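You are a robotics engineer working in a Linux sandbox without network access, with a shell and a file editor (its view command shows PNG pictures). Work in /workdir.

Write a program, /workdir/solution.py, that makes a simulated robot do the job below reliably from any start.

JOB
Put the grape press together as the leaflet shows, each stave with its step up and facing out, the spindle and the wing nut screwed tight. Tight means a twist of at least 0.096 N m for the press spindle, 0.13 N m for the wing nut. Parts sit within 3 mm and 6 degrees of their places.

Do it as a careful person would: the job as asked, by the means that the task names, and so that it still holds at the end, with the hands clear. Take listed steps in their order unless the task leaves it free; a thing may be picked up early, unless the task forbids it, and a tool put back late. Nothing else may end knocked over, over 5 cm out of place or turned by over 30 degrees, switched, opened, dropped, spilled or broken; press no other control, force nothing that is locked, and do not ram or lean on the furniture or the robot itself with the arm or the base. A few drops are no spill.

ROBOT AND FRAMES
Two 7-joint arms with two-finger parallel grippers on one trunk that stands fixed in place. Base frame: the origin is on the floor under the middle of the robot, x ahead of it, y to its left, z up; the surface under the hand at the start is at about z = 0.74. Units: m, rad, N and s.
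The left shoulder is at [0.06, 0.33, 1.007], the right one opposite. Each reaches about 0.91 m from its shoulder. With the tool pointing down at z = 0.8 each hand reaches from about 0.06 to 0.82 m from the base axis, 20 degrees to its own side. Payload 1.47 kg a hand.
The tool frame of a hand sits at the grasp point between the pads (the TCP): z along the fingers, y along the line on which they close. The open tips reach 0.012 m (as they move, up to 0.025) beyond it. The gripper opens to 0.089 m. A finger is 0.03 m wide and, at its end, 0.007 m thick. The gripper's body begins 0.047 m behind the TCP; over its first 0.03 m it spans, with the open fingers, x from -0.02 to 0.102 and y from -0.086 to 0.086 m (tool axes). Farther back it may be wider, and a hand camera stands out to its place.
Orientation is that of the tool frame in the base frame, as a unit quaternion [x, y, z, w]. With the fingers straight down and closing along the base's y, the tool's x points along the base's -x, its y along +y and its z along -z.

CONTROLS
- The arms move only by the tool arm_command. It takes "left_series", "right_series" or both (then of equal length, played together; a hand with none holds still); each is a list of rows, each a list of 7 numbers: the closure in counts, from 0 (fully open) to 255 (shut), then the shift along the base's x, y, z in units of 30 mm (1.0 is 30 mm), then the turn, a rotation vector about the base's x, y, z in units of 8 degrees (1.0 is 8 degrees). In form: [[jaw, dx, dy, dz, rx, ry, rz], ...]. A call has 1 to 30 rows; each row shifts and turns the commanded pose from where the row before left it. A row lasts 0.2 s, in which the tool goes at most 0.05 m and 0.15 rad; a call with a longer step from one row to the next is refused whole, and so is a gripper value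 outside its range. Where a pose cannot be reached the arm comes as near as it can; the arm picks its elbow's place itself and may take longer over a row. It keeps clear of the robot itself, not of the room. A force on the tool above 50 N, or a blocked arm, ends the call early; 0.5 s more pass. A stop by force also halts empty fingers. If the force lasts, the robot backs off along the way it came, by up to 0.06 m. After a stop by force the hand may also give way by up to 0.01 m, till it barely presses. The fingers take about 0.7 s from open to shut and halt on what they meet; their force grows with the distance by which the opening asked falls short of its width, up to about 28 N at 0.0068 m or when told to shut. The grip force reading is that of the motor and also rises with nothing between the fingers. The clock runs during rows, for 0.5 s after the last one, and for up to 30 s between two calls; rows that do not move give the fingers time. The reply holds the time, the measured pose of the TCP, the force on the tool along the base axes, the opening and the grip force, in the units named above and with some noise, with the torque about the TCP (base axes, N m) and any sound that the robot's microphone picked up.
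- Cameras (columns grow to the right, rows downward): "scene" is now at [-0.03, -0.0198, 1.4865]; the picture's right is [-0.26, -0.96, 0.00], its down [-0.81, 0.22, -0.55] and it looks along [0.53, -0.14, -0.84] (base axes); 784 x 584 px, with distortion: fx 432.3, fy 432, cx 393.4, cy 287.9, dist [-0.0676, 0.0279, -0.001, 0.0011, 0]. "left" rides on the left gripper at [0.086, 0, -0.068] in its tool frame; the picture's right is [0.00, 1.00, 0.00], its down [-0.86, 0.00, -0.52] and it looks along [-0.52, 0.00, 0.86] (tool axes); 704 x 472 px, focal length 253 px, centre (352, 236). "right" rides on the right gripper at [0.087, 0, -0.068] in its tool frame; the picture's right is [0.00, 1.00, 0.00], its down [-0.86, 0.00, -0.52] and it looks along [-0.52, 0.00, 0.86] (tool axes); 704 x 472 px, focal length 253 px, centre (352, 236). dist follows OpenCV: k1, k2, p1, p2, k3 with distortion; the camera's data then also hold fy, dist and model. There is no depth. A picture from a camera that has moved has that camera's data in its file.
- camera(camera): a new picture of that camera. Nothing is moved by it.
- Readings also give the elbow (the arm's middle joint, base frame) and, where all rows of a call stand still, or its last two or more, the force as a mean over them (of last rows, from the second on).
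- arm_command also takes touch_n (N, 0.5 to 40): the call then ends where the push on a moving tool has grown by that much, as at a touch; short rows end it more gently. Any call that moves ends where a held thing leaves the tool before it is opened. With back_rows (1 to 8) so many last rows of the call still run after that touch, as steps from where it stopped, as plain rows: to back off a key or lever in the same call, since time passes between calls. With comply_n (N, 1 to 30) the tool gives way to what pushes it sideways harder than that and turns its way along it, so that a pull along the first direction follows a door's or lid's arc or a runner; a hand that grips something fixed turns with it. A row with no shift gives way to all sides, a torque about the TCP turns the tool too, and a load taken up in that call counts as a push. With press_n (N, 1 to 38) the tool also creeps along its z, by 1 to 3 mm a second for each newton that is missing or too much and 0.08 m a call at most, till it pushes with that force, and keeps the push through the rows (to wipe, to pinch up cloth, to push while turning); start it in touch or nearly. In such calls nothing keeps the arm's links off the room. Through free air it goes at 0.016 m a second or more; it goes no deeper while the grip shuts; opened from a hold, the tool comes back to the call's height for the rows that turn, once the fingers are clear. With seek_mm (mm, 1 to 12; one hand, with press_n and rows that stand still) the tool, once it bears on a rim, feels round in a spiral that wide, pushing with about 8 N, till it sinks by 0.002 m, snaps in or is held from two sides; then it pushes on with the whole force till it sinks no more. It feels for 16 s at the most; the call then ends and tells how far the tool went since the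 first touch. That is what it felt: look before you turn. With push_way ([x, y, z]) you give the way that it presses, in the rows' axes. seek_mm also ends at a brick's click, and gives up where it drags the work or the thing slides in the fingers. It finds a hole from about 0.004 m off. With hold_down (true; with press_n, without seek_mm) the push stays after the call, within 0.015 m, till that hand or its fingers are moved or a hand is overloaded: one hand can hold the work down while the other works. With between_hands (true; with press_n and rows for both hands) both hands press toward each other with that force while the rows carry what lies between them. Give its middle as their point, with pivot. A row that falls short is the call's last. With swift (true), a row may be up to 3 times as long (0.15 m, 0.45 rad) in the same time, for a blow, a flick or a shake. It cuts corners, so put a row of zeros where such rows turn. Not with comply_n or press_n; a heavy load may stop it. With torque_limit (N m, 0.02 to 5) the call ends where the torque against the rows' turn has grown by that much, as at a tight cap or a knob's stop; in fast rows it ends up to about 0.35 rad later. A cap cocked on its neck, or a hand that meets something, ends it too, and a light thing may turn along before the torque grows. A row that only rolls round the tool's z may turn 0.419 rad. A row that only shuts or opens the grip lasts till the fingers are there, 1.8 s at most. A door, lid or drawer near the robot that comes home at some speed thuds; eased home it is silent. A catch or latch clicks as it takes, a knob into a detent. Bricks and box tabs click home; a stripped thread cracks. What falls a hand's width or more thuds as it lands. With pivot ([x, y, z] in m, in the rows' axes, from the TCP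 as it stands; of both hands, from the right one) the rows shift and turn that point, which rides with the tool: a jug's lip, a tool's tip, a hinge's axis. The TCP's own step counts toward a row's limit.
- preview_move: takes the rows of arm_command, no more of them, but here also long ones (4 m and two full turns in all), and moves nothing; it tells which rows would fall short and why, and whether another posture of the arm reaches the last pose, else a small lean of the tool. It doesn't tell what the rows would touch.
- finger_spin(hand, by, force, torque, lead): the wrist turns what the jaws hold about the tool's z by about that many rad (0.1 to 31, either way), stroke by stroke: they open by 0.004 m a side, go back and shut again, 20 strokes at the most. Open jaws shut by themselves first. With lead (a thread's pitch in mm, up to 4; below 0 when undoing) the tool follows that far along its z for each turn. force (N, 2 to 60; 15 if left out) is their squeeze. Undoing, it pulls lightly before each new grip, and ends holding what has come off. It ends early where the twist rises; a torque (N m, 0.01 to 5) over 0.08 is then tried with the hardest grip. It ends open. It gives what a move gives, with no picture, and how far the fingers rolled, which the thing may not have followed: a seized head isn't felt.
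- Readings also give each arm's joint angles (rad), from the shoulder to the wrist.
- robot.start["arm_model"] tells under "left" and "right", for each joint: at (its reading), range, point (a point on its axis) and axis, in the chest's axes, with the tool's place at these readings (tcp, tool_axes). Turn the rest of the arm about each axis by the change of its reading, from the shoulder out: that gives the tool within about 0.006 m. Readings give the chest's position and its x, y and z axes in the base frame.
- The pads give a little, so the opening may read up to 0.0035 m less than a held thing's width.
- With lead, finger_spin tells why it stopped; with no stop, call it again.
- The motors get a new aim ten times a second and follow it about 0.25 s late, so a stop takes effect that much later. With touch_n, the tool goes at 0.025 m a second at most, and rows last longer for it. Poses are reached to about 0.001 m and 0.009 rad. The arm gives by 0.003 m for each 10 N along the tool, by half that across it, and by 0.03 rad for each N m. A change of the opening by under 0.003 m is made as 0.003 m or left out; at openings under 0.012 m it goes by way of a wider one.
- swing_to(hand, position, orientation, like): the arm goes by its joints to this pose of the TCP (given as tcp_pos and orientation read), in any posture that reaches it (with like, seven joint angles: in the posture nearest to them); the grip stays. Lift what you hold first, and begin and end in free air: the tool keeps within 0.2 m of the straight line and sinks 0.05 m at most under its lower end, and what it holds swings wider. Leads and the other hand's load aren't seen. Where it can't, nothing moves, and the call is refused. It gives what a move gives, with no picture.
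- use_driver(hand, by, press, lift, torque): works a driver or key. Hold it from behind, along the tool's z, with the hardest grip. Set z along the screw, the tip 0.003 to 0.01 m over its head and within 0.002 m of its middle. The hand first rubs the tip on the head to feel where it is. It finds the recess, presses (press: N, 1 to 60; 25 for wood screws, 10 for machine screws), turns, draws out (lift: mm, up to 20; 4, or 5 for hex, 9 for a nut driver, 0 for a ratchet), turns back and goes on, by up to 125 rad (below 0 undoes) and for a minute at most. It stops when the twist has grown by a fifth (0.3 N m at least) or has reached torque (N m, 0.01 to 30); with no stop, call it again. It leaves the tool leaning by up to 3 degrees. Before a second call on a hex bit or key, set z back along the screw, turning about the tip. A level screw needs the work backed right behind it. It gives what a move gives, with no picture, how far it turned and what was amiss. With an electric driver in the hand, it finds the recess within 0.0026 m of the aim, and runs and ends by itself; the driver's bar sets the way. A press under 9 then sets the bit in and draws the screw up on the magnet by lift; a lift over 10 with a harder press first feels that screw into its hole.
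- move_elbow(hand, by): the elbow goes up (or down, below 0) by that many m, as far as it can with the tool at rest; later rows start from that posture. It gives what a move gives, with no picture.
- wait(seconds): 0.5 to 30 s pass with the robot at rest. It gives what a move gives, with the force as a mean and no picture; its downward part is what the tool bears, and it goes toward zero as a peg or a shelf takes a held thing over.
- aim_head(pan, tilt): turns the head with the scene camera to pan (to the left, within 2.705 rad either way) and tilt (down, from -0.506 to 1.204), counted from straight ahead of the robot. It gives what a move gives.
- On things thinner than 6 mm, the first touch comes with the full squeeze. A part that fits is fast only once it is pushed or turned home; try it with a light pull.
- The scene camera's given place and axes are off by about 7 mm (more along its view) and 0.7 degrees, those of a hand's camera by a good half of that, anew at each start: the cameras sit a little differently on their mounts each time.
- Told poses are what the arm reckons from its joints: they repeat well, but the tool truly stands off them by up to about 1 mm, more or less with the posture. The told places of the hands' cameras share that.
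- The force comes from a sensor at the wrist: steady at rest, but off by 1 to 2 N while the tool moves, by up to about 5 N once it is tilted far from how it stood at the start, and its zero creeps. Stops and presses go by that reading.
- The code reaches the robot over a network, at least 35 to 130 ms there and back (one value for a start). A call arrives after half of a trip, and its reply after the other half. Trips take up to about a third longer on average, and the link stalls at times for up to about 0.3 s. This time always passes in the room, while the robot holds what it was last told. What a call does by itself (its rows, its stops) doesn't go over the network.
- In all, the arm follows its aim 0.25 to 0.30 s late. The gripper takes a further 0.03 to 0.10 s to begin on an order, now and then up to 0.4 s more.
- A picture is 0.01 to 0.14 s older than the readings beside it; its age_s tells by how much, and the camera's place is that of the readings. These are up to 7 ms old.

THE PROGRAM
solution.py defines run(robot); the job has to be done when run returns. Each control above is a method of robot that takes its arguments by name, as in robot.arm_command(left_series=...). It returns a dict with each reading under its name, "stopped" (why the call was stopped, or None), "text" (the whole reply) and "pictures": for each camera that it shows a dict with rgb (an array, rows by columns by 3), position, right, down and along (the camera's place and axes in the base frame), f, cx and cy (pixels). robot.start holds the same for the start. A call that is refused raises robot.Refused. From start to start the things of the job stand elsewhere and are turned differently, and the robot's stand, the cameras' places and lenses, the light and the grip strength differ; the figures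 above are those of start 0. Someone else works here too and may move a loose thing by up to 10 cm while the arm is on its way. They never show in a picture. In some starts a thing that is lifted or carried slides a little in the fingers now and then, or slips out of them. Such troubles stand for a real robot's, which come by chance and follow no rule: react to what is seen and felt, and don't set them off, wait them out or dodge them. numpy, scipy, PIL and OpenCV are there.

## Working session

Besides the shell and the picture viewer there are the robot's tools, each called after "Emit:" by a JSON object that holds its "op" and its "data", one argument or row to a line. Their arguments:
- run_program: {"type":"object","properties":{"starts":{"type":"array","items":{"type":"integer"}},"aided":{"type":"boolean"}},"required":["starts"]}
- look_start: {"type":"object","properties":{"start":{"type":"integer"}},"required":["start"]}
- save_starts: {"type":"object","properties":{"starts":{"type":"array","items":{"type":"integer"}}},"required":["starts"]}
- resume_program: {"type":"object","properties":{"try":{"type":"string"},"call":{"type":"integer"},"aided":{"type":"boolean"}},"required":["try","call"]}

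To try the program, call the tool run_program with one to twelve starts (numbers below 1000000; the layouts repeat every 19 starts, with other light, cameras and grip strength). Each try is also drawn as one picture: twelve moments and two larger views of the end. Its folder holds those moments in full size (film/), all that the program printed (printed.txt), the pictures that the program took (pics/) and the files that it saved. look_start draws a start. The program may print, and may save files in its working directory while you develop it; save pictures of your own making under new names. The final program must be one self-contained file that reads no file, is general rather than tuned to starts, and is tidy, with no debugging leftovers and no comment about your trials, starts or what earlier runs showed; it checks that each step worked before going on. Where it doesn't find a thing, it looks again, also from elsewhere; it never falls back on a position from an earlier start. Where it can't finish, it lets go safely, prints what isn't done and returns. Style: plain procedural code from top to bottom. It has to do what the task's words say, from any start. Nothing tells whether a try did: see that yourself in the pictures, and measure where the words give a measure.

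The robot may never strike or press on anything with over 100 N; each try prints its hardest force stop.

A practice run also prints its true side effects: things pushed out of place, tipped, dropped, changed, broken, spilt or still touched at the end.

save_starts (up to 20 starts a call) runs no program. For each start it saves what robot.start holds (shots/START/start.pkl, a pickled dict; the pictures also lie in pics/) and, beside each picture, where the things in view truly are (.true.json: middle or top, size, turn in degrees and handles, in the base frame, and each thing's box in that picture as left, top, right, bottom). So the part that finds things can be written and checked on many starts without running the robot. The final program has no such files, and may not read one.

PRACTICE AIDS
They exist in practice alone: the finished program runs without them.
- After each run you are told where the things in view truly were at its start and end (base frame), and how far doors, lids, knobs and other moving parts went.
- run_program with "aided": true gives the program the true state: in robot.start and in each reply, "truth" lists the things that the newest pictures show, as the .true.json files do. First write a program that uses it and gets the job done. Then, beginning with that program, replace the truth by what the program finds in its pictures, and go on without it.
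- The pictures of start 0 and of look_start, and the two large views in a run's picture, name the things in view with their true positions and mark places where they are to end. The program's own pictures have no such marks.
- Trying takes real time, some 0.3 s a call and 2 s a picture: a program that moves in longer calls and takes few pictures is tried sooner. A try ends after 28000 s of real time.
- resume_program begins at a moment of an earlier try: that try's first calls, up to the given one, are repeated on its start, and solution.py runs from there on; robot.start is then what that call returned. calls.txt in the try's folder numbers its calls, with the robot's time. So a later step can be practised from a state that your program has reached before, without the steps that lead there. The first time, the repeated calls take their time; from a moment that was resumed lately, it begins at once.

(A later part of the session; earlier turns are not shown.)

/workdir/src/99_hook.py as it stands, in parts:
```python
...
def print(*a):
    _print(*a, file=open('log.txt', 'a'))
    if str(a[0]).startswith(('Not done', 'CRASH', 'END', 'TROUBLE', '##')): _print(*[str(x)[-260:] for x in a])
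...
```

View /workdir/runs/028_start121/film.png

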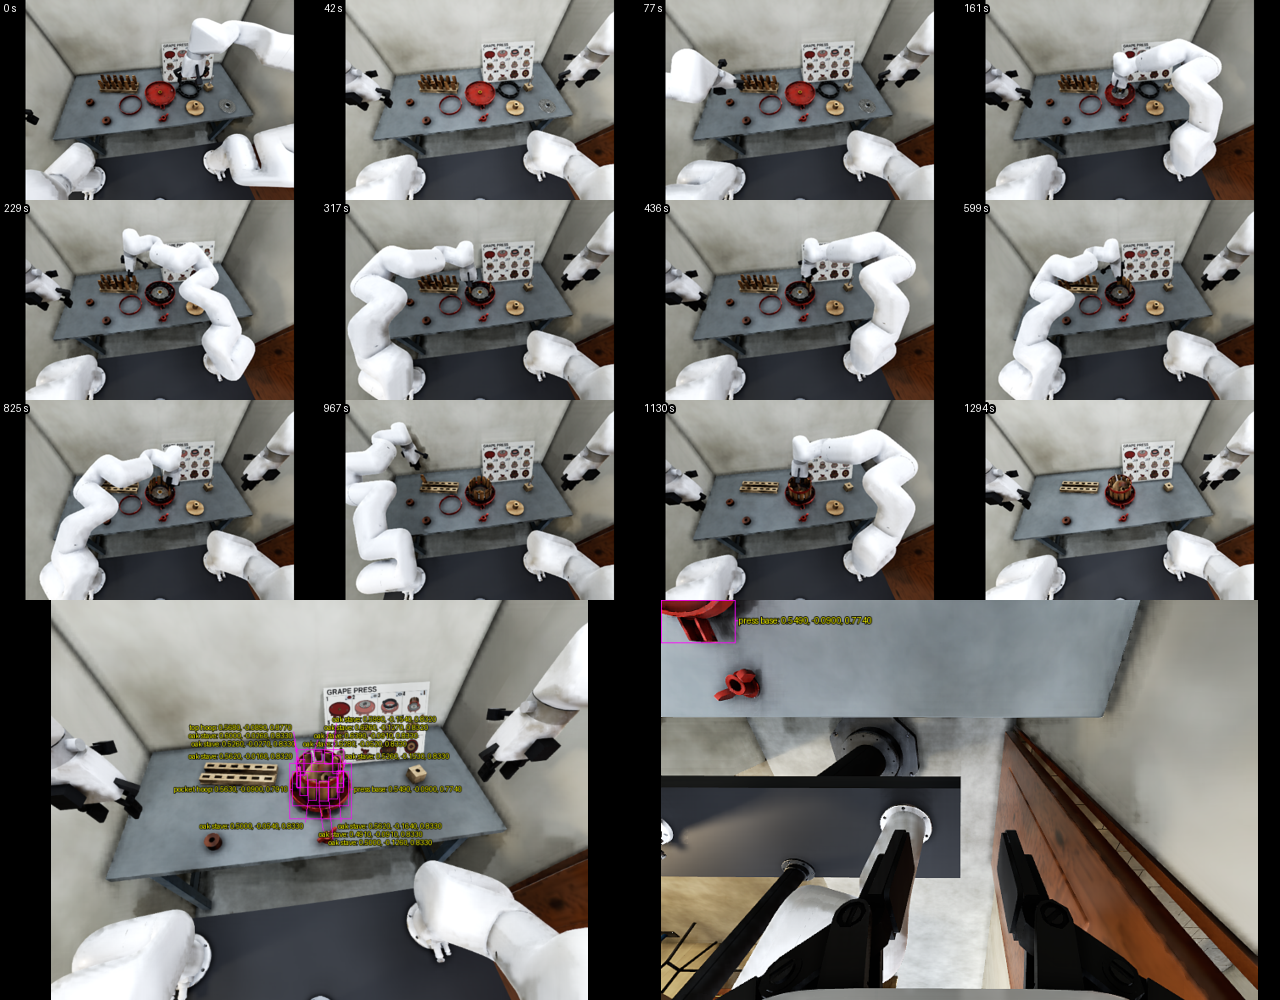

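View /workdir/pics/m.png

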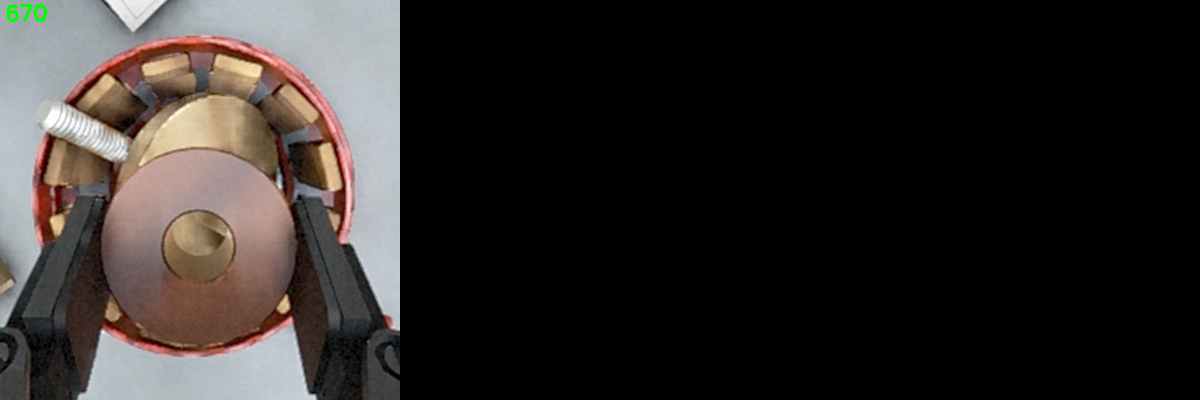

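```bash
cd /workdir; diff <(head -655 runs/027_start121/calls.txt) <(head -655 runs/028_start121/calls.txt) | grep -c '^<'; paste <(head -655 runs/027_start121/calls.txt) <(head -655 runs/028_start121/calls.txt) | awk '{d=$2-$6; if (d-p>0.55||p-d>0.55) print; p=d}' | head -20; grep -h "SET block" runs/02[257]_*/log.txt | sed 's/.*\[//; s/\]//' | awk '{print $3}' | sort -n | tr '\n' ' '
```

```text
348
311 586.7 s arm_command	311 587.3 s arm_command
314 591.9 s arm_command	314 593.2 s arm_command
318 601.1 s arm_command	318 601.2 s arm_command
349 662.4 s arm_command	349 661.4 s arm_command
350 665.5 s arm_command	350 663.0 s arm_command
388 733.9 s arm_command	388 729.1 s arm_command
416 783.2 s arm_command	416 777.5 s arm_command
417 786.4 s arm_command	417 779.0 s arm_command
465 876.0 s arm_command	465 867.1 s arm_command
488 919.2 s arm_command	488 909.5 s arm_command
494 929.5 s swing_to	494 919.1 s swing_to
495 931.7 s arm_command	495 920.5 s arm_command
504 945.9 s swing_to	504 935.5 s swing_to
505 948.1 s arm_command	505 938.4 s arm_command
520 977.0 s swing_to	520 966.6 s swing_to
521 979.1 s arm_command	521 968.0 s arm_command
556 1040.1 s swing_to	556 1028.8 s swing_to
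559 1047.7 s arm_command	559 1035.6 s arm_command
577 1079.1 s swing_to	577 1068.7 s swing_to
578 1081.4 s arm_command	578 1071.8 s arm_command
-1.5 -0.8 -0.2 -0.1 0. 0.1 0.1 0.1 0.2 0.2 0.2 0.3 0.3 0.4 0.4 0.4 0.5 0.5 0.5 0.6 0.6 0.6 0.7 0.7 0.7 0.8 0.8 0.8 0.9 0.9 0.9 1. 1. 1. 1. 1.1 1.1 1.2 1.2 1.2 1.3 1.4 1.5 1.6 1.6 1.7 1.7 1.9 2. 2. 2.4 3.1 3.3 4.2 21.1 25.6 40. 51. 52.2 
```

```bash
cd /workdir; python3 - <<'E'
import re,glob,numpy as np
for f in sorted(glob.glob('/workdir/runs/02[0-7]_*/log.txt')):
    t=open(f).read()
    b=[float(v.split()[2]) for v in re.findall(r'SET block .*?\[(.*?)\]',t)]
    if not b: continue
    n=t[t.rfind('STEP 20'):] if 'STEP 20' in t else ''
    z=re.findall(r'stroke/turn \[\S+ \S+ (\S+?)\|',n)
    pl=re.findall(r'stands_at/refit pressing plate .*? moved \[(.*?)\|',t)
    d=re.findall(r'SET drain disc \w+ calls (\d+) off \[(.*?)\]',t)
    print(f.split('/')[3],'blocks',b,'nut',z[:1],z[-1:],'plate',pl,'disc',d[-1:])
E
cat dev/t15.py
```

```text
020_start57 blocks [27.5, 11.1] nut ['957.3'] ['943.3'] plate [] disc [('6', '-0.7 -1.1 -0.1')]
020_start66 blocks [0.8, 0.4] nut ['953.5'] ['937.9'] plate [] disc [('3', '-0.2 -0.5  0.9')]
021_start77 blocks [0.5, 1.0] nut ['951.7'] ['938.6'] plate [] disc [('3', '-1.  -0.2  0.2')]
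021_start79 blocks [1.6, 0.5] nut ['952.2'] ['938.9'] plate [] disc [('3', '-0.9  0.3  0.4')]
021_start83 blocks [1.2, 0.4] nut [] [] plate [] disc [('9', '-1.2 -0.   0.5')]
021_start84 blocks [-0.3, 0.1] nut ['952.2'] ['939.8'] plate [] disc [('3', '-0.2  0.6  0.5')]
022_start19 blocks [0.7, 0.8] nut ['951.8'] ['938.6'] plate [] disc [('4', '-0.4  0.4  0.2')]
022_start21 blocks [1.2, 0.2] nut ['951.5'] ['938.3'] plate [] disc [('22', '-2.3  0.3  0.4')]
022_start76 blocks [0.4, 1.2] nut ['954.4'] ['941.5'] plate [] disc [('4', '-0.8 -0.2  0.6')]
022_start85 blocks [51.0, 0.3] nut ['952.4'] ['939.1'] plate [] disc [('13', '-2.1 -0.   0.7')]
022_start88 blocks [0.1, 2.0] nut ['951.4'] ['937.8'] plate [] disc [('4', '-0.3  0.4  0.3')]
022_start89 blocks [1.6, -0.2] nut ['953.1'] ['940.2'] plate [] disc [('4', '-0.2  0.4 -0.1')]
022_start91 blocks [2.0, 0.8] nut ['952.9'] ['939.4'] plate [] disc [('4', '-0.5  0.4 -0.1')]
022_start92 blocks [0.6, -0.1] nut ['952.8'] ['939.6'] plate [] disc [('7', '-0.4 -0.7  0.1')]
022_start93 blocks [0.3, 25.6] nut [] [] plate [] disc [('10', '-1.5  0.7  0.6')]
022_start94 blocks [0.0, -1.5] nut ['951.7'] ['939.4'] plate [] disc [('13', '-1.6  0.1  0.4')]
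022_start97 blocks [40.0, 3.1] nut ['949.7'] ['936.6'] plate [] disc [('7', '-1.5  0.7  0.9')]
025_start100 blocks [1.3, 1.0] nut ['952.6'] ['939.1'] plate ['-0.0 -0.7 -0.1'] disc [('7', '-1.4 -0.2 -0.2')]
025_start101 blocks [1.5, 0.7] nut ['952.0'] ['939.0'] plate ['0.1 -0.6 0.0'] disc [('4', '-0.3  0.2  0.4')]
025_start103 blocks [52.2, 1.4] nut ['952.0'] ['938.8'] plate ['0.1 0.1 -0.2'] disc [('13', '-1.3  0.1  0.1')]
025_start104 blocks [3.3, 1.2] nut ['952.5'] ['939.3'] plate ['-0.4 -0.3 -0.0'] disc [('4', '-0.6  0.2  0.7')]
025_start105 blocks [0.5, 0.9] nut ['951.4'] ['939.0'] plate ['0.1 -0.7 -0.1'] disc [('4', '-0.5  1.3  0.8')]
025_start106 blocks [1.6, 1.9] nut ['951.8'] ['938.8'] plate ['0.1 -0.6 -0.2'] disc [('4', '-0.2 -0.5  0.2')]
025_start107 blocks [1.0, 0.6] nut ['952.7'] ['939.6'] plate ['0.2 -0.3 -0.1'] disc [('7', '-0.1 -0.1  0.4')]
025_start109 blocks [1.7, -0.8] nut ['951.9'] ['938.4'] plate ['-0.0 -0.9 -0.3'] disc [('7', '-1.1  0.9  0.5')]
027_start120 blocks [1.1, 0.5] nut ['951.5'] ['938.5'] plate ['-0.3 -0.7 -0.1'] disc [('10', '-1.1  0.4  0.2')]
027_start121 blocks [4.2] nut [] [] plate ['1.7 0.4 0.2'] disc [('10', '-1.6  0.8  0. ')]
027_start122 blocks [1.0, 0.2] nut ['951.3'] ['938.1'] plate ['-0.1 -1.0 0.0'] disc [('19', '-1.3  0.2  0.7')]
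027_start123 blocks [2.4, 0.2] nut [] [] plate ['0.3 -0.3 -0.1'] disc [('16', '-2.3  0.4  0.2')]
027_start125 blocks [0.9, 0.8] nut ['951.2'] ['937.8'] plate ['-0.3 -0.1 -0.2'] disc [('4', '-0.8  0.   0.6')]
027_start126 blocks [0.5, 0.1] nut ['951.6'] ['938.4'] plate ['-0.1 -0.4 -0.1'] disc [('4', '-0.5 -0.1  0.5')]
027_start127 blocks [0.7, 0.4] nut ['950.9'] ['937.6'] plate ['0.5 0.4 -0.1'] disc [('19', '-1.6  0.3  0.6')]
027_start128 blocks [21.1, 1.7] nut ['951.2'] ['937.7'] plate ['0.1 -1.2 0.2'] disc [('4', '-1.3  0.   0.5')]
027_start129 blocks [0.6, 0.1] nut ['952.4'] ['939.4'] plate ['0.2 -0.7 -0.1'] disc [('7', '-1.4 -0.3  0.2')]
027_start130 blocks [0.9, 1.0] nut ['952.1'] ['938.9'] plate ['-0.3 -0.3 -0.1'] disc [('10', '-1.6 -0.1  0.1')]
027_start131 blocks [1.1, 0.4] nut ['952.8'] ['939.6'] plate ['0.0 -0.6 -0.1'] disc [('4', '-0.5  0.5 -0.3')]
exec(open('/workdir/dev/t.py').read())
class R: pass
def setup(k):
    global robot
    robot=R(); robot.start=pickle.load(open(f'/workdir/shots/{k}/start.pkl','rb')); begin()
    T=json.load(open(f'/workdir/shots/{k}/pics/000_scene.true.json'))['things']
    b=[t for t in T if t['name']=='press base'][0]; S=[t for t in T if t['name']=='oak stave']
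    state['press']=pose_of((*b['centre'][:2],0.74),wrap(b['yaw']+90)); state['built']=[(BASE,np.eye(4)),(POCKET_HOOP,pose_of((0,0,0.04)))]
    return b,S
if __name__=='__main__':
  for k in range(19):
    b,S=setup(k)
    c=np.mean([s['centre'] for s in S],0); yaw=np.median([s['yaw'] for s in S])-90
    rack=pose_of((*c[:2],0.74),yaw)
    G=[grip_pose(STAVE,g) for g in STAVE['grips']]
    code=lambda P:''.join(h[0] for h in HANDS if any(ease(h,P@g)>-np.inf for g in G)) or '--'
    print(k,len(S),b['centre'][:2],round(yaw_of(state['press'])),c[:2],round(wrap(yaw,180)),'slots',' '.join(code(rack@s) for s in SLOTS),'| pockets',' '.join(code(state['press']@pocket(a)) for a in (-90,-60,-30,0,30,60,90,-120,-150,180,150,120)))
```

```bash
cd /workdir; for r in 022_start85 022_start97 025_start103 027_start128 022_start93 025_start104; do echo == $r; n=$(grep -n "SET block" runs/$r/log.txt | awk -F'[][]' '{split($2,a," "); if (a[3]>3) print $1}' | cut -d: -f1 | head -1); sed -n "$((n-5)),$((n+1))p" runs/$r/log.txt | cut -c1-165; done
```

```text
== 022_start85
 c689 1310 l sink/rise [451.8 -34.7 960.4|-45.8 t31.9] F[-0.1, -0.4, 0.9] T[0.06, 0.03, 0.03] w50.4 ['stopped in row 10 (left hand): TOUCH']
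 c690 1311 l set_in/rise [451.8 -34.6 966.5|-45.8 t31.9] F[0.0, -0.5, -0.2] T[0.06, 0.03, 0.04] w50.4 
 c691 1313 l put_on/set_in [455.9 -35.1 966.6|-45.8 t31.9] F[0.2, -0.3, 0.2] T[0.06, 0.1, 0.01] w50.4 
 c692 1317 l sink/rise [455.5 -34.8 950.0|-45.8 t31.8] F[0.3, 0.7, -0.1] T[0.05, 0.13, 0.01] w50.4 
 c693 1319 l sink/rise [455.3 -34.4 945.4|-45.8 t32.3] F[0.2, 0.4, 0.6] T[0.0, -0.02, 0.04] w48.4 ['stopped in row 5 (left hand): TOUCH']
  SET block left calls 13 off [32.8 -2.3 51. ]
 c694 1320 l let_go/set_jaws [455.4 -35.5 945.4|-45.8 t32.3] F[-0.1, -0.6, 0.6] T[0.1, 0.05, 0.05] w58.5 
== 022_start97
 c624 1216 l sink/rise [604.0 -128.0 961.2|-45.8 t32.1] F[0.6, 0.1, 0.8] T[-0.01, 0.05, -0.04] w48.0 ['stopped in row 11 (left hand): TOUCH']
 c625 1217 l set_in/rise [603.8 -127.8 966.7|-45.7 t32.0] F[0.5, -0.1, -0.5] T[0.01, 0.05, -0.04] w48.0 
 c626 1218 l put_on/set_in [603.9 -133.0 966.7|-45.7 t32.0] F[0.6, 0.0, -0.2] T[0.02, 0.08, -0.04] w48.0 
 c627 1222 l sink/rise [603.8 -132.7 952.9|-45.7 t32.0] F[0.6, 2.5, 1.4] T[0.1, 0.08, -0.02] w48.0 
 c628 1225 l sink/rise [603.1 -130.8 932.1|-45.4 t31.7] F[0.1, 2.9, 0.4] T[0.03, 0.06, -0.01] w48.0 ['stopped in row 11 (left hand): TOUCH']
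  SET block left calls 31 off [22.4  1.6 40. ]
 c629 1226 l let_go/set_jaws [603.8 -133.1 932.1|-45.4 t31.7] F[0.6, 0.0, 0.3] T[0.01, 0.08, -0.05] w58.2 
== 025_start103
   FIT v526 bring/see_press press [510.3 -38.4 739.9|-0.2 t0.0] q0.82 moved [-0.2 -0.4 0.3|0.1 t0.0]
 c527 1012 l put_on/set_in [500.7 -28.7 965.0|-45.2 t32.1] F[0.0, 0.1, -0.2] T[-0.02, 0.01, -0.01] w50.5 
 c528 1014 l put_on/set_in [500.7 -28.8 965.2|-45.2 t32.1] F[-0.2, 0.0, -0.2] T[0.0, -0.02, 0.0] w50.5 
 c529 1018 l sink/rise [500.9 -27.9 950.1|-45.3 t32.2] F[0.0, 0.1, -0.1] T[-0.01, 0.02, -0.02] w48.0 
 c530 1020 l sink/rise [501.3 -28.4 944.7|-45.3 t32.2] F[0.6, -0.5, -0.1] T[-0.05, -0.04, -0.01] w48.0 ['stopped in row 6 (left hand): TOUCH']
  SET block left calls 4 off [33.2 -0.9 52.2]
 c531 1021 l let_go/set_jaws [500.4 -28.2 944.8|-45.3 t32.2] F[-0.4, 0.2, 0.4] T[-0.03, -0.03, 0.0] w58.5 
== 027_start128
   FIT v555 bring/see_press press [467.0 -92.0 739.5|-1.8 t0.0] q0.72 moved [-0.1 0.6 -0.2|0.1 t0.0]
 c556 1115 l put_on/set_in [461.2 -84.4 967.5|-46.8 t31.9] F[-1.4, -0.1, -2.2] T[-0.11, -0.28, 0.09] w50.8 
 c557 1116 l put_on/set_in [460.2 -85.0 967.3|-46.8 t31.9] F[-1.2, -0.2, -2.2] T[-0.08, -0.27, 0.1] w50.8 
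 c558 1121 l sink/rise [459.9 -84.8 952.7|-46.8 t31.9] F[-1.3, 0.0, -1.8] T[-0.07, -0.2, 0.06] w50.8 
 c559 1126 l sink/rise [459.8 -84.3 909.4|-46.8 t31.9] F[-3.4, 1.8, -1.5] T[-0.09, -0.28, 0.09] w50.5 ['stopped in row 20 (left hand): TOUCH']
  SET block left calls 4 off [12.   0.6 21.1]
 c560 1127 l let_go/set_jaws [460.8 -85.5 909.5|-46.8 t31.9] F[-1.2, 0.1, -1.7] T[-0.13, -0.24, 0.05] w60.5 
== 022_start93
   FIT v634 bring/see_press press [461.0 10.8 739.1|-0.7 t0.0] q0.75 moved [-0.1 -0.0 -0.8|0.0 t0.0]
 c635 1182 l put_on/set_in [452.7 19.6 965.8|-45.8 t31.8] F[-0.3, 0.5, 0.0] T[-0.05, 0.01, -0.04] w48.0 
 c636 1183 l put_on/set_in [452.7 19.5 965.8|-45.8 t31.8] F[-0.4, 0.5, 0.0] T[-0.05, 0.01, -0.03] w48.0 
 c637 1188 l sink/rise [452.7 18.9 950.7|-45.8 t31.8] F[-0.5, 0.5, 0.2] T[-0.04, -0.01, -0.02] w48.0 
 c638 1192 l sink/rise [453.0 18.7 913.5|-45.8 t31.8] F[-0.5, 0.7, 0.9] T[-0.09, -0.01, -0.04] w48.0 ['stopped in row 19 (left hand): TOUCH']
  SET block left calls 4 off [16.8  0.1 25.6]
 c639 1193 l let_go/set_jaws [453.0 18.7 913.5|-45.8 t31.8] F[-0.6, 0.5, 0.5] T[-0.06, -0.02, -0.03] w58.4 
== 025_start104
 c805 1417 l sink/rise [449.7 -30.6 960.6|-45.3 t32.4] F[0.6, -0.3, -0.1] T[0.02, 0.04, -0.03] w48.0 ['stopped in row 10 (left hand): TOUCH']
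 c806 1418 l set_in/rise [449.1 -30.7 966.5|-45.5 t31.8] F[0.6, -0.4, -1.0] T[0.04, 0.07, -0.02] w48.0 
 c807 1420 l put_on/set_in [453.1 -29.8 966.1|-45.5 t31.8] F[0.7, -0.6, -0.8] T[0.07, 0.09, -0.03] w48.0 
 c808 1424 l sink/rise [453.2 -30.0 950.8|-45.6 t32.0] F[0.9, -3.0, -0.7] T[-0.01, 0.08, -0.03] w48.0 
 c809 1431 l sink/rise [453.1 -29.7 886.8|-45.7 t32.6] F[0.4, -0.7, 0.6] T[0.0, 0.03, -0.03] w48.0 ['stopped in row 30 (left hand): TOUCH']
  SET block left calls 52 off [-1.4 -3.1  3.3]
 c810 1432 l let_go/set_jaws [453.1 -29.8 886.8|-45.6 t32.6] F[0.6, -0.3, -0.3] T[0.03, 0.08, -0.04] w57.9 
```

```bash
cd /workdir && ls src && wc -l src/*.py && cat src/10_head.py src/40_motion.py
```

```text
10_head.py
20_shapes.py
30_vision.py
40_motion.py
50_find.py
60_handle.py
70_job.py
99_hook.py
   81 src/10_head.py
  161 src/20_shapes.py
  181 src/30_vision.py
  172 src/40_motion.py
  149 src/50_find.py
  236 src/60_handle.py
  198 src/70_job.py
  101 src/99_hook.py
 1279 total
"""Puts the grape press together in the order of its leaflet.

Parts are found by fitting their edges in the pictures of the hand cameras, and are set in by feel.
Lengths are in metres and angles in degrees. A pose is a 4 x 4 matrix in the base frame; a part's own
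frame lies in the middle of its underside, with z up.
"""
import cv2
import numpy as np
from scipy.spatial.transform import Rotation

robot = None
state = {}


class Trouble(Exception):
    """A step went wrong."""


def attempt(step, *arguments):
    """Runs a step. Gives what went wrong, or None."""
    try:
        step(*arguments)
    except Trouble as trouble:
        return str(trouble)
    return None


# ---------------------------------------------------------------- poses

def pose_of(place=(0, 0, 0), yaw=0.0, pitch=0.0, roll=0.0):
    pose = np.eye(4)
    pose[:3, :3] = Rotation.from_euler("ZYX", [yaw, pitch, roll], degrees=True).as_matrix()
    pose[:3, 3] = place
    return pose


def nudge(step):
    """The pose for a shift and a rotation vector, six numbers in all."""
    pose = pose_of(step[:3])
    pose[:3, :3] = Rotation.from_rotvec(step[3:]).as_matrix()
    return pose


def shifted(pose, x=0.0, y=0.0, z=0.0):
    return pose_of((x, y, z)) @ pose


def aim(place, facing, lean=0.0):
    """A tool pose with the fingers down and the camera toward facing; with lean the fingers point that way too."""
    return pose_of(place, facing, -lean) @ np.diag([1, -1, -1, 1])


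def carry(pose, points):
    return np.asarray(points, float) @ pose[:3, :3].T + pose[:3, 3]


def inverse(pose):
    return np.linalg.inv(pose)


def yaw_of(pose):
    return np.degrees(np.arctan2(pose[1, 0], pose[0, 0]))


def tilt_of(pose):
    return np.degrees(np.arccos(min(1.0, abs(pose[2, 2]))))


def wrap(angle, period=360.0):
    return (angle + period / 2) % period - period / 2


def heading(angle):
    return np.array([np.cos(np.radians(angle)), np.sin(np.radians(angle)), 0.0])


def apart(a, b):
    """The level distance between two poses."""
    return np.linalg.norm(a[:2, 3] - b[:2, 3])



# ---------------------------------------------------------------- moving

HANDS = ("left", "right")
PARKS = dict(left=aim((0.30, 0.36, 1.10), 0), right=aim((0.30, -0.46, 1.10), 0))
FULL_OPENING = 0.0888


def call(control, **arguments):
    state["reading"] = getattr(robot, control)(**arguments)
    return state["reading"]


def reading(hand, name):
    return np.array(state["reading"][f"{hand}_{name}"])


def tool(hand):
    pose = pose_of(reading(hand, "tcp_pos"))
    pose[:3, :3] = Rotation.from_quat(reading(hand, "orientation")).as_matrix()
    return pose


def hang(hand):
    """How far the hand and its load reach below the TCP."""
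    load = state[hand]["load"]
    return max(0.025, 0.005 + inverse(load["held"])[2, 3]) if load else 0.025


def check_hold(hand):
    load = state[hand]["load"]
    if load and reading(hand, "grip_width") < 0.002:
        state[hand]["load"] = None
        raise Trouble(f"the {load['part']['name']} slipped out of the fingers")


def outward(hand, pose):
    """The level vector from the shoulder to the pose."""
    return (pose[:3, 3] - state[hand]["shoulder"]) * [1, 1, 0]


def bearing(hand, pose):
    return np.degrees(np.arctan2(*outward(hand, pose)[1::-1]))


def wrist_turn(hand, pose):
    """How far the camera is turned from the side of the hand that looks away from the shoulder."""
    x, y, _ = outward(hand, pose) @ pose[:3, :3]
    return np.degrees(np.arctan2(y, x))


def reaches(hand, pose):
    turn = wrist_turn(hand, pose)
    wrist = carry(pose, -0.076 * heading(turn) - [0, 0, 0.247])
    return abs(turn) < 158 and 0.15 < np.linalg.norm(wrist - state[hand]["shoulder"]) < 0.636


def posture(hand, pose):
    """Joint angles for the pose with the elbow upright."""
    model = state[hand]["model"]
    first, last = model["axis"][0][2], -np.dot(model["axis"][6], model["tool_axes"][2])
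    joints = np.radians([first * bearing(hand, pose), 0, 0, 110, 0, 75, last * wrist_turn(hand, pose)])
    for _ in range(15):
        link, points, axes = state["chest"], [], []
        for at, point, axis, joint in zip(model["at"], np.array(model["point"]), np.array(model["axis"]), joints):
            points.append(carry(link, point))
            axes.append(link[:3, :3] @ axis)
            link = link @ nudge(np.r_[point, axis * (joint - at)]) @ pose_of(-point)
        tcp = carry(link, model["tcp"])
        turn = Rotation.from_matrix(pose[:3, :3] @ np.array(model["tool_axes"]) @ link[:3, :3].T).as_rotvec()
        slopes = np.c_[np.cross(axes, tcp - points), axes].T * [1, 1, 0, 1, 1, 1, 1]
        step = slopes.T @ np.linalg.solve(slopes @ slopes.T + 1e-4 * np.eye(6), np.r_[pose[:3, 3] - tcp, turn])
        joints = joints + step / max(1, abs(step).max() / 0.4)
    return np.clip(joints, -3.05, 3.05)


def swing(hand, pose, halvings=2):
    """Moves the arm by its joints. Where there is no direct way, it goes by a pose halfway."""
    try:
        reply = call("swing_to", hand=hand, position=pose[:3, 3].tolist(), like=posture(hand, pose).tolist(),
                     orientation=Rotation.from_matrix(pose[:3, :3]).as_quat().tolist())
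    except robot.Refused:
        if not halvings:
            raise Trouble(f"the {hand} arm can't get to {pose[:3, 3].round(2)}")
        middle = (state[hand]["aim"] + pose) / 2
        facing = bearing(hand, middle) + (wrist_turn(hand, state[hand]["aim"]) + wrist_turn(hand, pose)) / 2
        swing(hand, aloft(hand, aim(middle[:3, 3], facing)), halvings - 1)
        swing(hand, pose, halvings - 1)
        return
    state[hand].update(aim=tool(hand) if reply["stopped"] else pose, settled=False)
    check_hold(hand)
    if reply["stopped"]:
        raise Trouble(f"the {hand} arm was stopped on its way")


def play(hand, rows, **options):
    """Runs rows of a shift and a rotation vector, then rests. Tells whether they ran to their end."""
    series = [[state[hand]["jaw"], *np.divide(row[:3], 0.03).tolist(), *(np.degrees(row[3:]) / 8).tolist()]
              for row in [*rows, np.zeros(6), np.zeros(6)]]
    reply = call("arm_command", **{f"{hand}_series": series}, **options)
    start, total = state[hand]["aim"], np.sum([np.zeros(6), *rows], axis=0)
    if reply["stopped"] and total[:3].any():
        total *= np.clip((tool(hand) - start)[:3, 3] @ total[:3] / (total[:3] @ total[:3]), 0, 1)
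    commanded = pose_of(start[:3, 3]) @ nudge(total) @ shifted(start, *-start[:3, 3])
    if "now the measured one" in reply["text"] or abs(commanded - tool(hand)).max() > 0.03:
        commanded = tool(hand)
    state[hand].update(aim=commanded, settled=True)
    check_hold(hand)
    return not reply["stopped"]


def move(hand, goal, step=0.03, **options):
    """Moves the tool along a straight line. Tells whether it got there without being stopped."""
    start = state[hand]["aim"]
    change = np.r_[(goal - start)[:3, 3], Rotation.from_matrix(goal[:3, :3] @ start[:3, :3].T).as_rotvec()]
    count = min(28, int(max(np.linalg.norm(change[:3]) / step, np.linalg.norm(change[3:]) / 0.12)) + 1)
    return play(hand, [change / count] * count, **options)


def rise(hand, height, **options):
    return move(hand, shifted(state[hand]["aim"], z=height), **options)


def sink(hand, level, **options):
    return rise(hand, level - state[hand]["aim"][2, 3], **options)


def set_jaws(hand, width):
    state[hand]["jaw"] = int(np.clip(round(255 * (1 - width / FULL_OPENING)), 0, 255))
    play(hand, [np.zeros(6)])


def eased(hand, pose):
    """The pose, leant about the lowest point of the hand and its load as far as it takes to reach it."""
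    pivot = pose[:3, 3] - [0, 0, hang(hand)]
    for lean in range(0, 46, 3):
        turn = np.radians(lean) * heading(bearing(hand, pose) - 90)
        leant = nudge(np.r_[pivot, turn]) @ shifted(pose, *-pivot)
        if reaches(hand, leant):
            return leant
    return pose


def aloft(hand, pose):
    """The pose, raised so that the hand and its load pass over everything."""
    ceiling = max([0.89] + [thing["pose"][2, 3] + thing["part"]["bulk"][-2, 3] for thing in things_about()])
    return eased(hand, shifted(pose, z=max(0, ceiling + 0.025 + hang(hand) - pose[2, 3])))


def travel(hand, goal):
    """Takes the hand up, over everything and down to the goal. The other hand makes way first."""
    for other in HANDS:
        if other != hand and goal is not PARKS[hand] and apart(tool(other), PARKS[other]) > 0.01:
            travel(other, PARKS[other])
    state["last"] = hand
    start, goal = state[hand]["aim"], eased(hand, goal)
    if aloft(hand, start)[2, 3] > start[2, 3] + 0.005 and not move(hand, aloft(hand, start)):
        raise Trouble(f"the {hand} arm was stopped on its way up")
    if aloft(hand, goal)[2, 3] < goal[2, 3] + 0.005:
        swing(hand, goal)
        return
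    swing(hand, aloft(hand, goal))
    if not move(hand, goal, step=0.015):
        raise Trouble(f"the {hand} arm was stopped on its way down")


def look(hand):
    if not state[hand]["settled"]:
        call("wait", seconds=0.6)
        state[hand]["settled"] = True
    return make_view(hand, robot.camera(camera=hand)["pictures"][hand], float(reading(hand, "grip_width")))
```

```bash
cd /workdir && cat src/60_handle.py
```

```text
# ---------------------------------------------------------------- handling a part

def hand_points(width):
    """Points on the outside of the hand at this opening, in the tool frame."""
    half, tip = width / 2, tip_depth(width)
    layers = [(-0.015, 0.015, half + 0.008, tip), (-0.018, 0.018, half + 0.02, tip - 0.025),
              (-0.04, 0.04, half + 0.045, -0.047), (0, 0.105, 0.03, -0.047)]
    return np.vstack([outline(rectangle(x0, x1, -y, y), z)[::4, :3] for x0, x1, y, z in layers])


def grip_pose(part, grip):
    """The pose of the tool in the part's frame."""
    return grip @ pose_of((0, 0, -tip_depth(part["width"])))


def ease(hand, pose, turn=0.0):
    """How easy a tool pose is: with the arm short, the wrist at this turn, and the camera kept over the table."""
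    if not (reaches(hand, pose) and reaches(hand, shifted(pose, z=0.025))):
        return -np.inf
    camera = carry(pose, (0.1, 0, -0.05))
    return -(np.linalg.norm(outward(hand, pose)) + abs(wrist_turn(hand, pose) - turn) / 2000
             + np.linalg.norm(camera[:2] - [0.3, state["press"][1, 3]]) / 2)


def best_seat(hand, held, seats, turn=0.0):
    """Of these equally good seats in the press, the easiest for a part that lies so in the tool frame."""
    return max(((ease(hand, state["press"] @ seat @ inverse(held), turn), seat) for seat in seats),
               key=lambda choice: choice[0])


def choose_grip(thing, part, pose, seats, hands=HANDS):
    """The hand and the grip with which the part at this pose is best taken to one of the seats."""
    points, best = hand_points(part["width"] + 0.016), (-np.inf, None, None)
    for hand in hands:
        for grip in (grip_pose(part, grip) for grip in part["grips"]):
            worth = ease(hand, pose @ grip)
            if worth > -np.inf:
                worth += 20 * min(0.02, gaps(carry(pose @ grip, points), but=thing).min())
                worth += best_seat(hand, inverse(grip), seats)[0]
            best = max(best, (worth, hand, grip), key=lambda choice: choice[0])
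    return best[1:]


def sight(hand, thing, goal, opening):
    """Looks at a thing from over its grip and notes its exact pose. Gives the view, or None if it isn't there."""
    travel(hand, shifted(goal, z=0.075))
    set_jaws(hand, opening)
    view = look(hand)
    pose, seen = refit(view, thing["part"], levelled(hand, thing["pose"]), 0.006, solids_about(but=thing))
    if seen > 0.45:
        thing["pose"] = pose
        return view
    sightings = scan(view, thing["part"], thing["pose"], 0.13, but=thing)
    if sightings:
        thing["pose"] = sightings[0][1]
    else:
        forget(thing)
    return None


def grasp(hand, part, pose, grip, depth=0.0):
    """Goes down round the part at this pose, shuts the jaws and lifts it, out of a hole of that depth."""
    goal = pose @ grip
    if not (move(hand, shifted(goal, z=0.04), step=0.015) and move(hand, shifted(goal, z=0.01), step=0.005, touch_n=4)
            and move(hand, goal, step=0.003, touch_n=4)):
        raise Trouble(f"the fingers struck something at the {part['name']}")
    error = inverse(tool(hand)) @ goal
    set_jaws(hand, 0)
    if abs(reading(hand, "grip_width") - part["width"]) > min(0.004, part["width"] / 2):
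        raise Trouble(f"the {part['name']} isn't between the fingers")
    held = nudge([error[0, 3], 0, error[2, 3], 0, error[0, 2], 0]) @ inverse(grip)
    state[hand]["load"] = dict(part=part, held=held, home=pose, depth=depth)
    if not rise(hand, depth + 0.02, step=0.008):
        raise Trouble(f"the {part['name']} is stuck")


def let_go(hand):
    state[hand]["load"] = None
    set_jaws(hand, min(FULL_OPENING, reading(hand, "grip_width") + 0.01))
    rise(hand, 0.025, step=0.01)


def fetch(sought, seats, part=None, at=np.eye(4), depth=0.0):
    """Finds a loose thing and picks it up, or the part that stands at a place in it. Gives the hand and the thing."""
    part = part or sought
    for _ in range(6):
        thing = find(sought)
        hand, grip = choose_grip(thing, part, thing["pose"] @ at, seats)
        if hand is None:
            forget(thing)
            raise Trouble(f"the {part['name']} lies out of reach")
        if sight(hand, thing, thing["pose"] @ at @ grip, part["width"] + 0.02):
            grasp(hand, part, thing["pose"] @ at, grip, depth)
            return hand, thing
    raise Trouble(f"the {part['name']} wasn't seen clearly")


def see_load(view):
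    """Notes how far the held part has slid and sagged in the fingers."""
    load = state[view["hand"]]["load"]
    tips = view["tool"] @ pose_of((0, 0, tip_depth(load["part"]["width"])))
    lie = inverse(tips) @ view["tool"] @ load["held"]
    held, sags = joined("load", [(load["part"], lie)]), (0, 2) if abs(lie[1, 3]) > 0.03 else (0,)
    starts = [tips @ pose_of((x, 0, z), roll=sag * np.sign(lie[1, 3]))
              for x in np.arange(-2, 3) * 0.0025 for z in np.arange(7) * 0.0025 for sag in sags]
    pose, seen = max((fit([view], held, start, PINCHED) for start in starts),
                     key=lambda found: found[1] - 10 * np.linalg.norm((found[0] - tips)[:3, 3]))
    if seen > 0.55:
        load["held"] = inverse(view["tool"]) @ pose @ lie


def load_solids(view):
    load = state[view["hand"]]["load"]
    return moved_solids(view["tool"] @ load["held"], load["part"]["solids"]) if load else []


def see_press(view, solids=()):
    """Notes where the press stands, as this arm reckons it in its present posture."""
    arm, press, solids = state[view["hand"]], joined("press", state["built"]), [*load_solids(view), *solids]
    slack = [*LYING[:5], 0.003 if len(state["built"]) > 2 else 1e-5]
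    for span, turns in ((0.003, [0]), (0.11, range(-14, 15, 2))):
        start = best_near(view, press, levelled(view["hand"], arm["press"]), span, turns=turns, solids=solids)
        pose, seen = fit([view], press, start, slack, solids)
        if seen > 0.48:
            shift = apart(pose, state["press"])
            state["press"] = arm["press"] = pose
            if shift > 0.01:
                raise Trouble("the press has been moved")
            return
    raise Trouble("the press isn't seen")


def goal_for(hand, seat):
    """The tool's pose for the held part to be in this seat."""
    return state["press"] @ seat @ inverse(state[hand]["load"]["held"])


def bring(hand, seat, entry):
    """Carries the held part over its seat and looks."""
    travel(hand, shifted(goal_for(hand, seat), z=entry + 0.03))
    view = look(hand)
    if state[hand]["load"]["part"] is not SPINDLE:
        see_load(view)
    see_press(view)


def touch_down(hand, goal):
    """Lowers the held part till it bears, which is due at the goal, and notes how far it has slid in the fingers."""
    if not move(hand, shifted(goal, z=-0.004), step=0.002, touch_n=4):
        load = state[hand]["load"]
        load["held"] = load["held"] @ pose_of((0, 0, goal[2, 3] - tool(hand)[2, 3]))
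    rise(hand, 0.008, step=0.004)


def set_in(hand, goal, entry, play):
    """Lowers the held part to the goal. Where it stops at the entry, that high over it, tries places round about."""
    foot, tried = state[hand]["load"]["held"][:3, 3], []
    offsets = grid(np.zeros(3), 4 * play, play / 3)
    oddness = np.linalg.norm(offsets / [1.5, 1, 1], axis=1) / play
    move(hand, shifted(goal, z=entry + 0.008), step=0.003, touch_n=3)
    for offset in offsets[oddness.argsort()[:(oddness < 3.2).sum()]]:
        wanted = carry(goal, foot + offset)[:2]
        if any(np.linalg.norm(wanted - place) < play for place in tried):
            continue
        if tried:
            rise(hand, 0.006, step=0.004)
        move(hand, shifted(state[hand]["aim"], *(wanted - carry(tool(hand), foot)[:2])), step=0.003)
        sink(hand, goal[2, 3] + max(entry - 0.008, -0.002), step=0.001, touch_n=4)
        if not entry or tool(hand)[2, 3] < goal[2, 3] + entry - 0.005:
            sink(hand, goal[2, 3] - 0.002, step=0.0015, touch_n=7)
            return
        tried.append(carry(tool(hand), foot)[:2])
    raise Trouble(f"the {state[hand]['load']['part']['name']} doesn't go in")


def confirm(hand, part, seat):
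    """Checks in a picture, if need be from other sides, that the part sits in its seat, and notes it as built in."""
    move(hand, eased(hand, shifted(state[hand]["aim"], z=0.05)))
    for turn in (None, 70, -70):
        view = look_over(hand, state["press"] @ seat, turn) if turn else look(hand)
        see_press(view, moved_solids(state["press"] @ seat, part["solids"]))
        pose = stands_at(view, part, state["press"] @ seat, 0.48)
        if pose is not None and apart(pose, state["press"] @ seat) < 0.005:
            state["built"].append((part, inverse(state["press"]) @ pose))
            state[hand]["due"] = None
            return
    raise Trouble(f"the {part['name']} isn't seen in its seat")


def built_in(part, seat):
    return any(other is part and np.linalg.norm((pose - seat)[:3, 3]) < 0.01 for other, pose in state["built"])


def seats_at(height, turns=ROUND):
    return [pose_of((0, 0, height), turn) for turn in turns]


def put_on(part, seats, entry, play, short=0.0):
    """Puts a part into its seat. The hand can't follow it the last short way."""
    if built_in(part, seats[0]):
        return
    hand, thing = fetch(part, seats)
    seat = best_seat(hand, state[hand]["load"]["held"], seats)[1]
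    state[hand]["due"] = part, seat
    bring(hand, seat, entry)
    set_in(hand, shifted(goal_for(hand, seat), z=short), entry - short, play)
    forget(thing)
    let_go(hand)
    confirm(hand, part, seat)


def put_down(hand, pose, depth):
    goal = pose @ inverse(state[hand]["load"]["held"])
    travel(hand, shifted(goal, z=depth + 0.03))
    set_in(hand, goal, depth, 0.0012)


def clear_place(hand):
    """The place on the table, on the hand's side of the press, that is farthest from everything."""
    side = 1 if hand == "left" else -1
    places = grid(levelled(hand, state["press"])[:3, 3] + [-0.04, side * 0.25, 0], 0.08, 0.02)
    return pose_of(places[gaps(places).argmax()], yaw_of(state[hand]["load"]["home"]))


def free_hand(hand):
    """Puts what the hand holds back, or else aside, and opens it. A part that has left it may be in its seat."""
    load, due = state[hand]["load"], state[hand]["due"]
    near = due and apart(tool(hand), state["press"]) < 0.13
    state[hand]["due"] = None
    if load and attempt(put_down, hand, load["home"], load["depth"]) and state[hand]["load"]:
        put_down(hand, clear_place(hand), 0)
    if state[hand]["jaw"] == 255:
        let_go(hand)
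    if near and not load:
        confirm(hand, *due)
```

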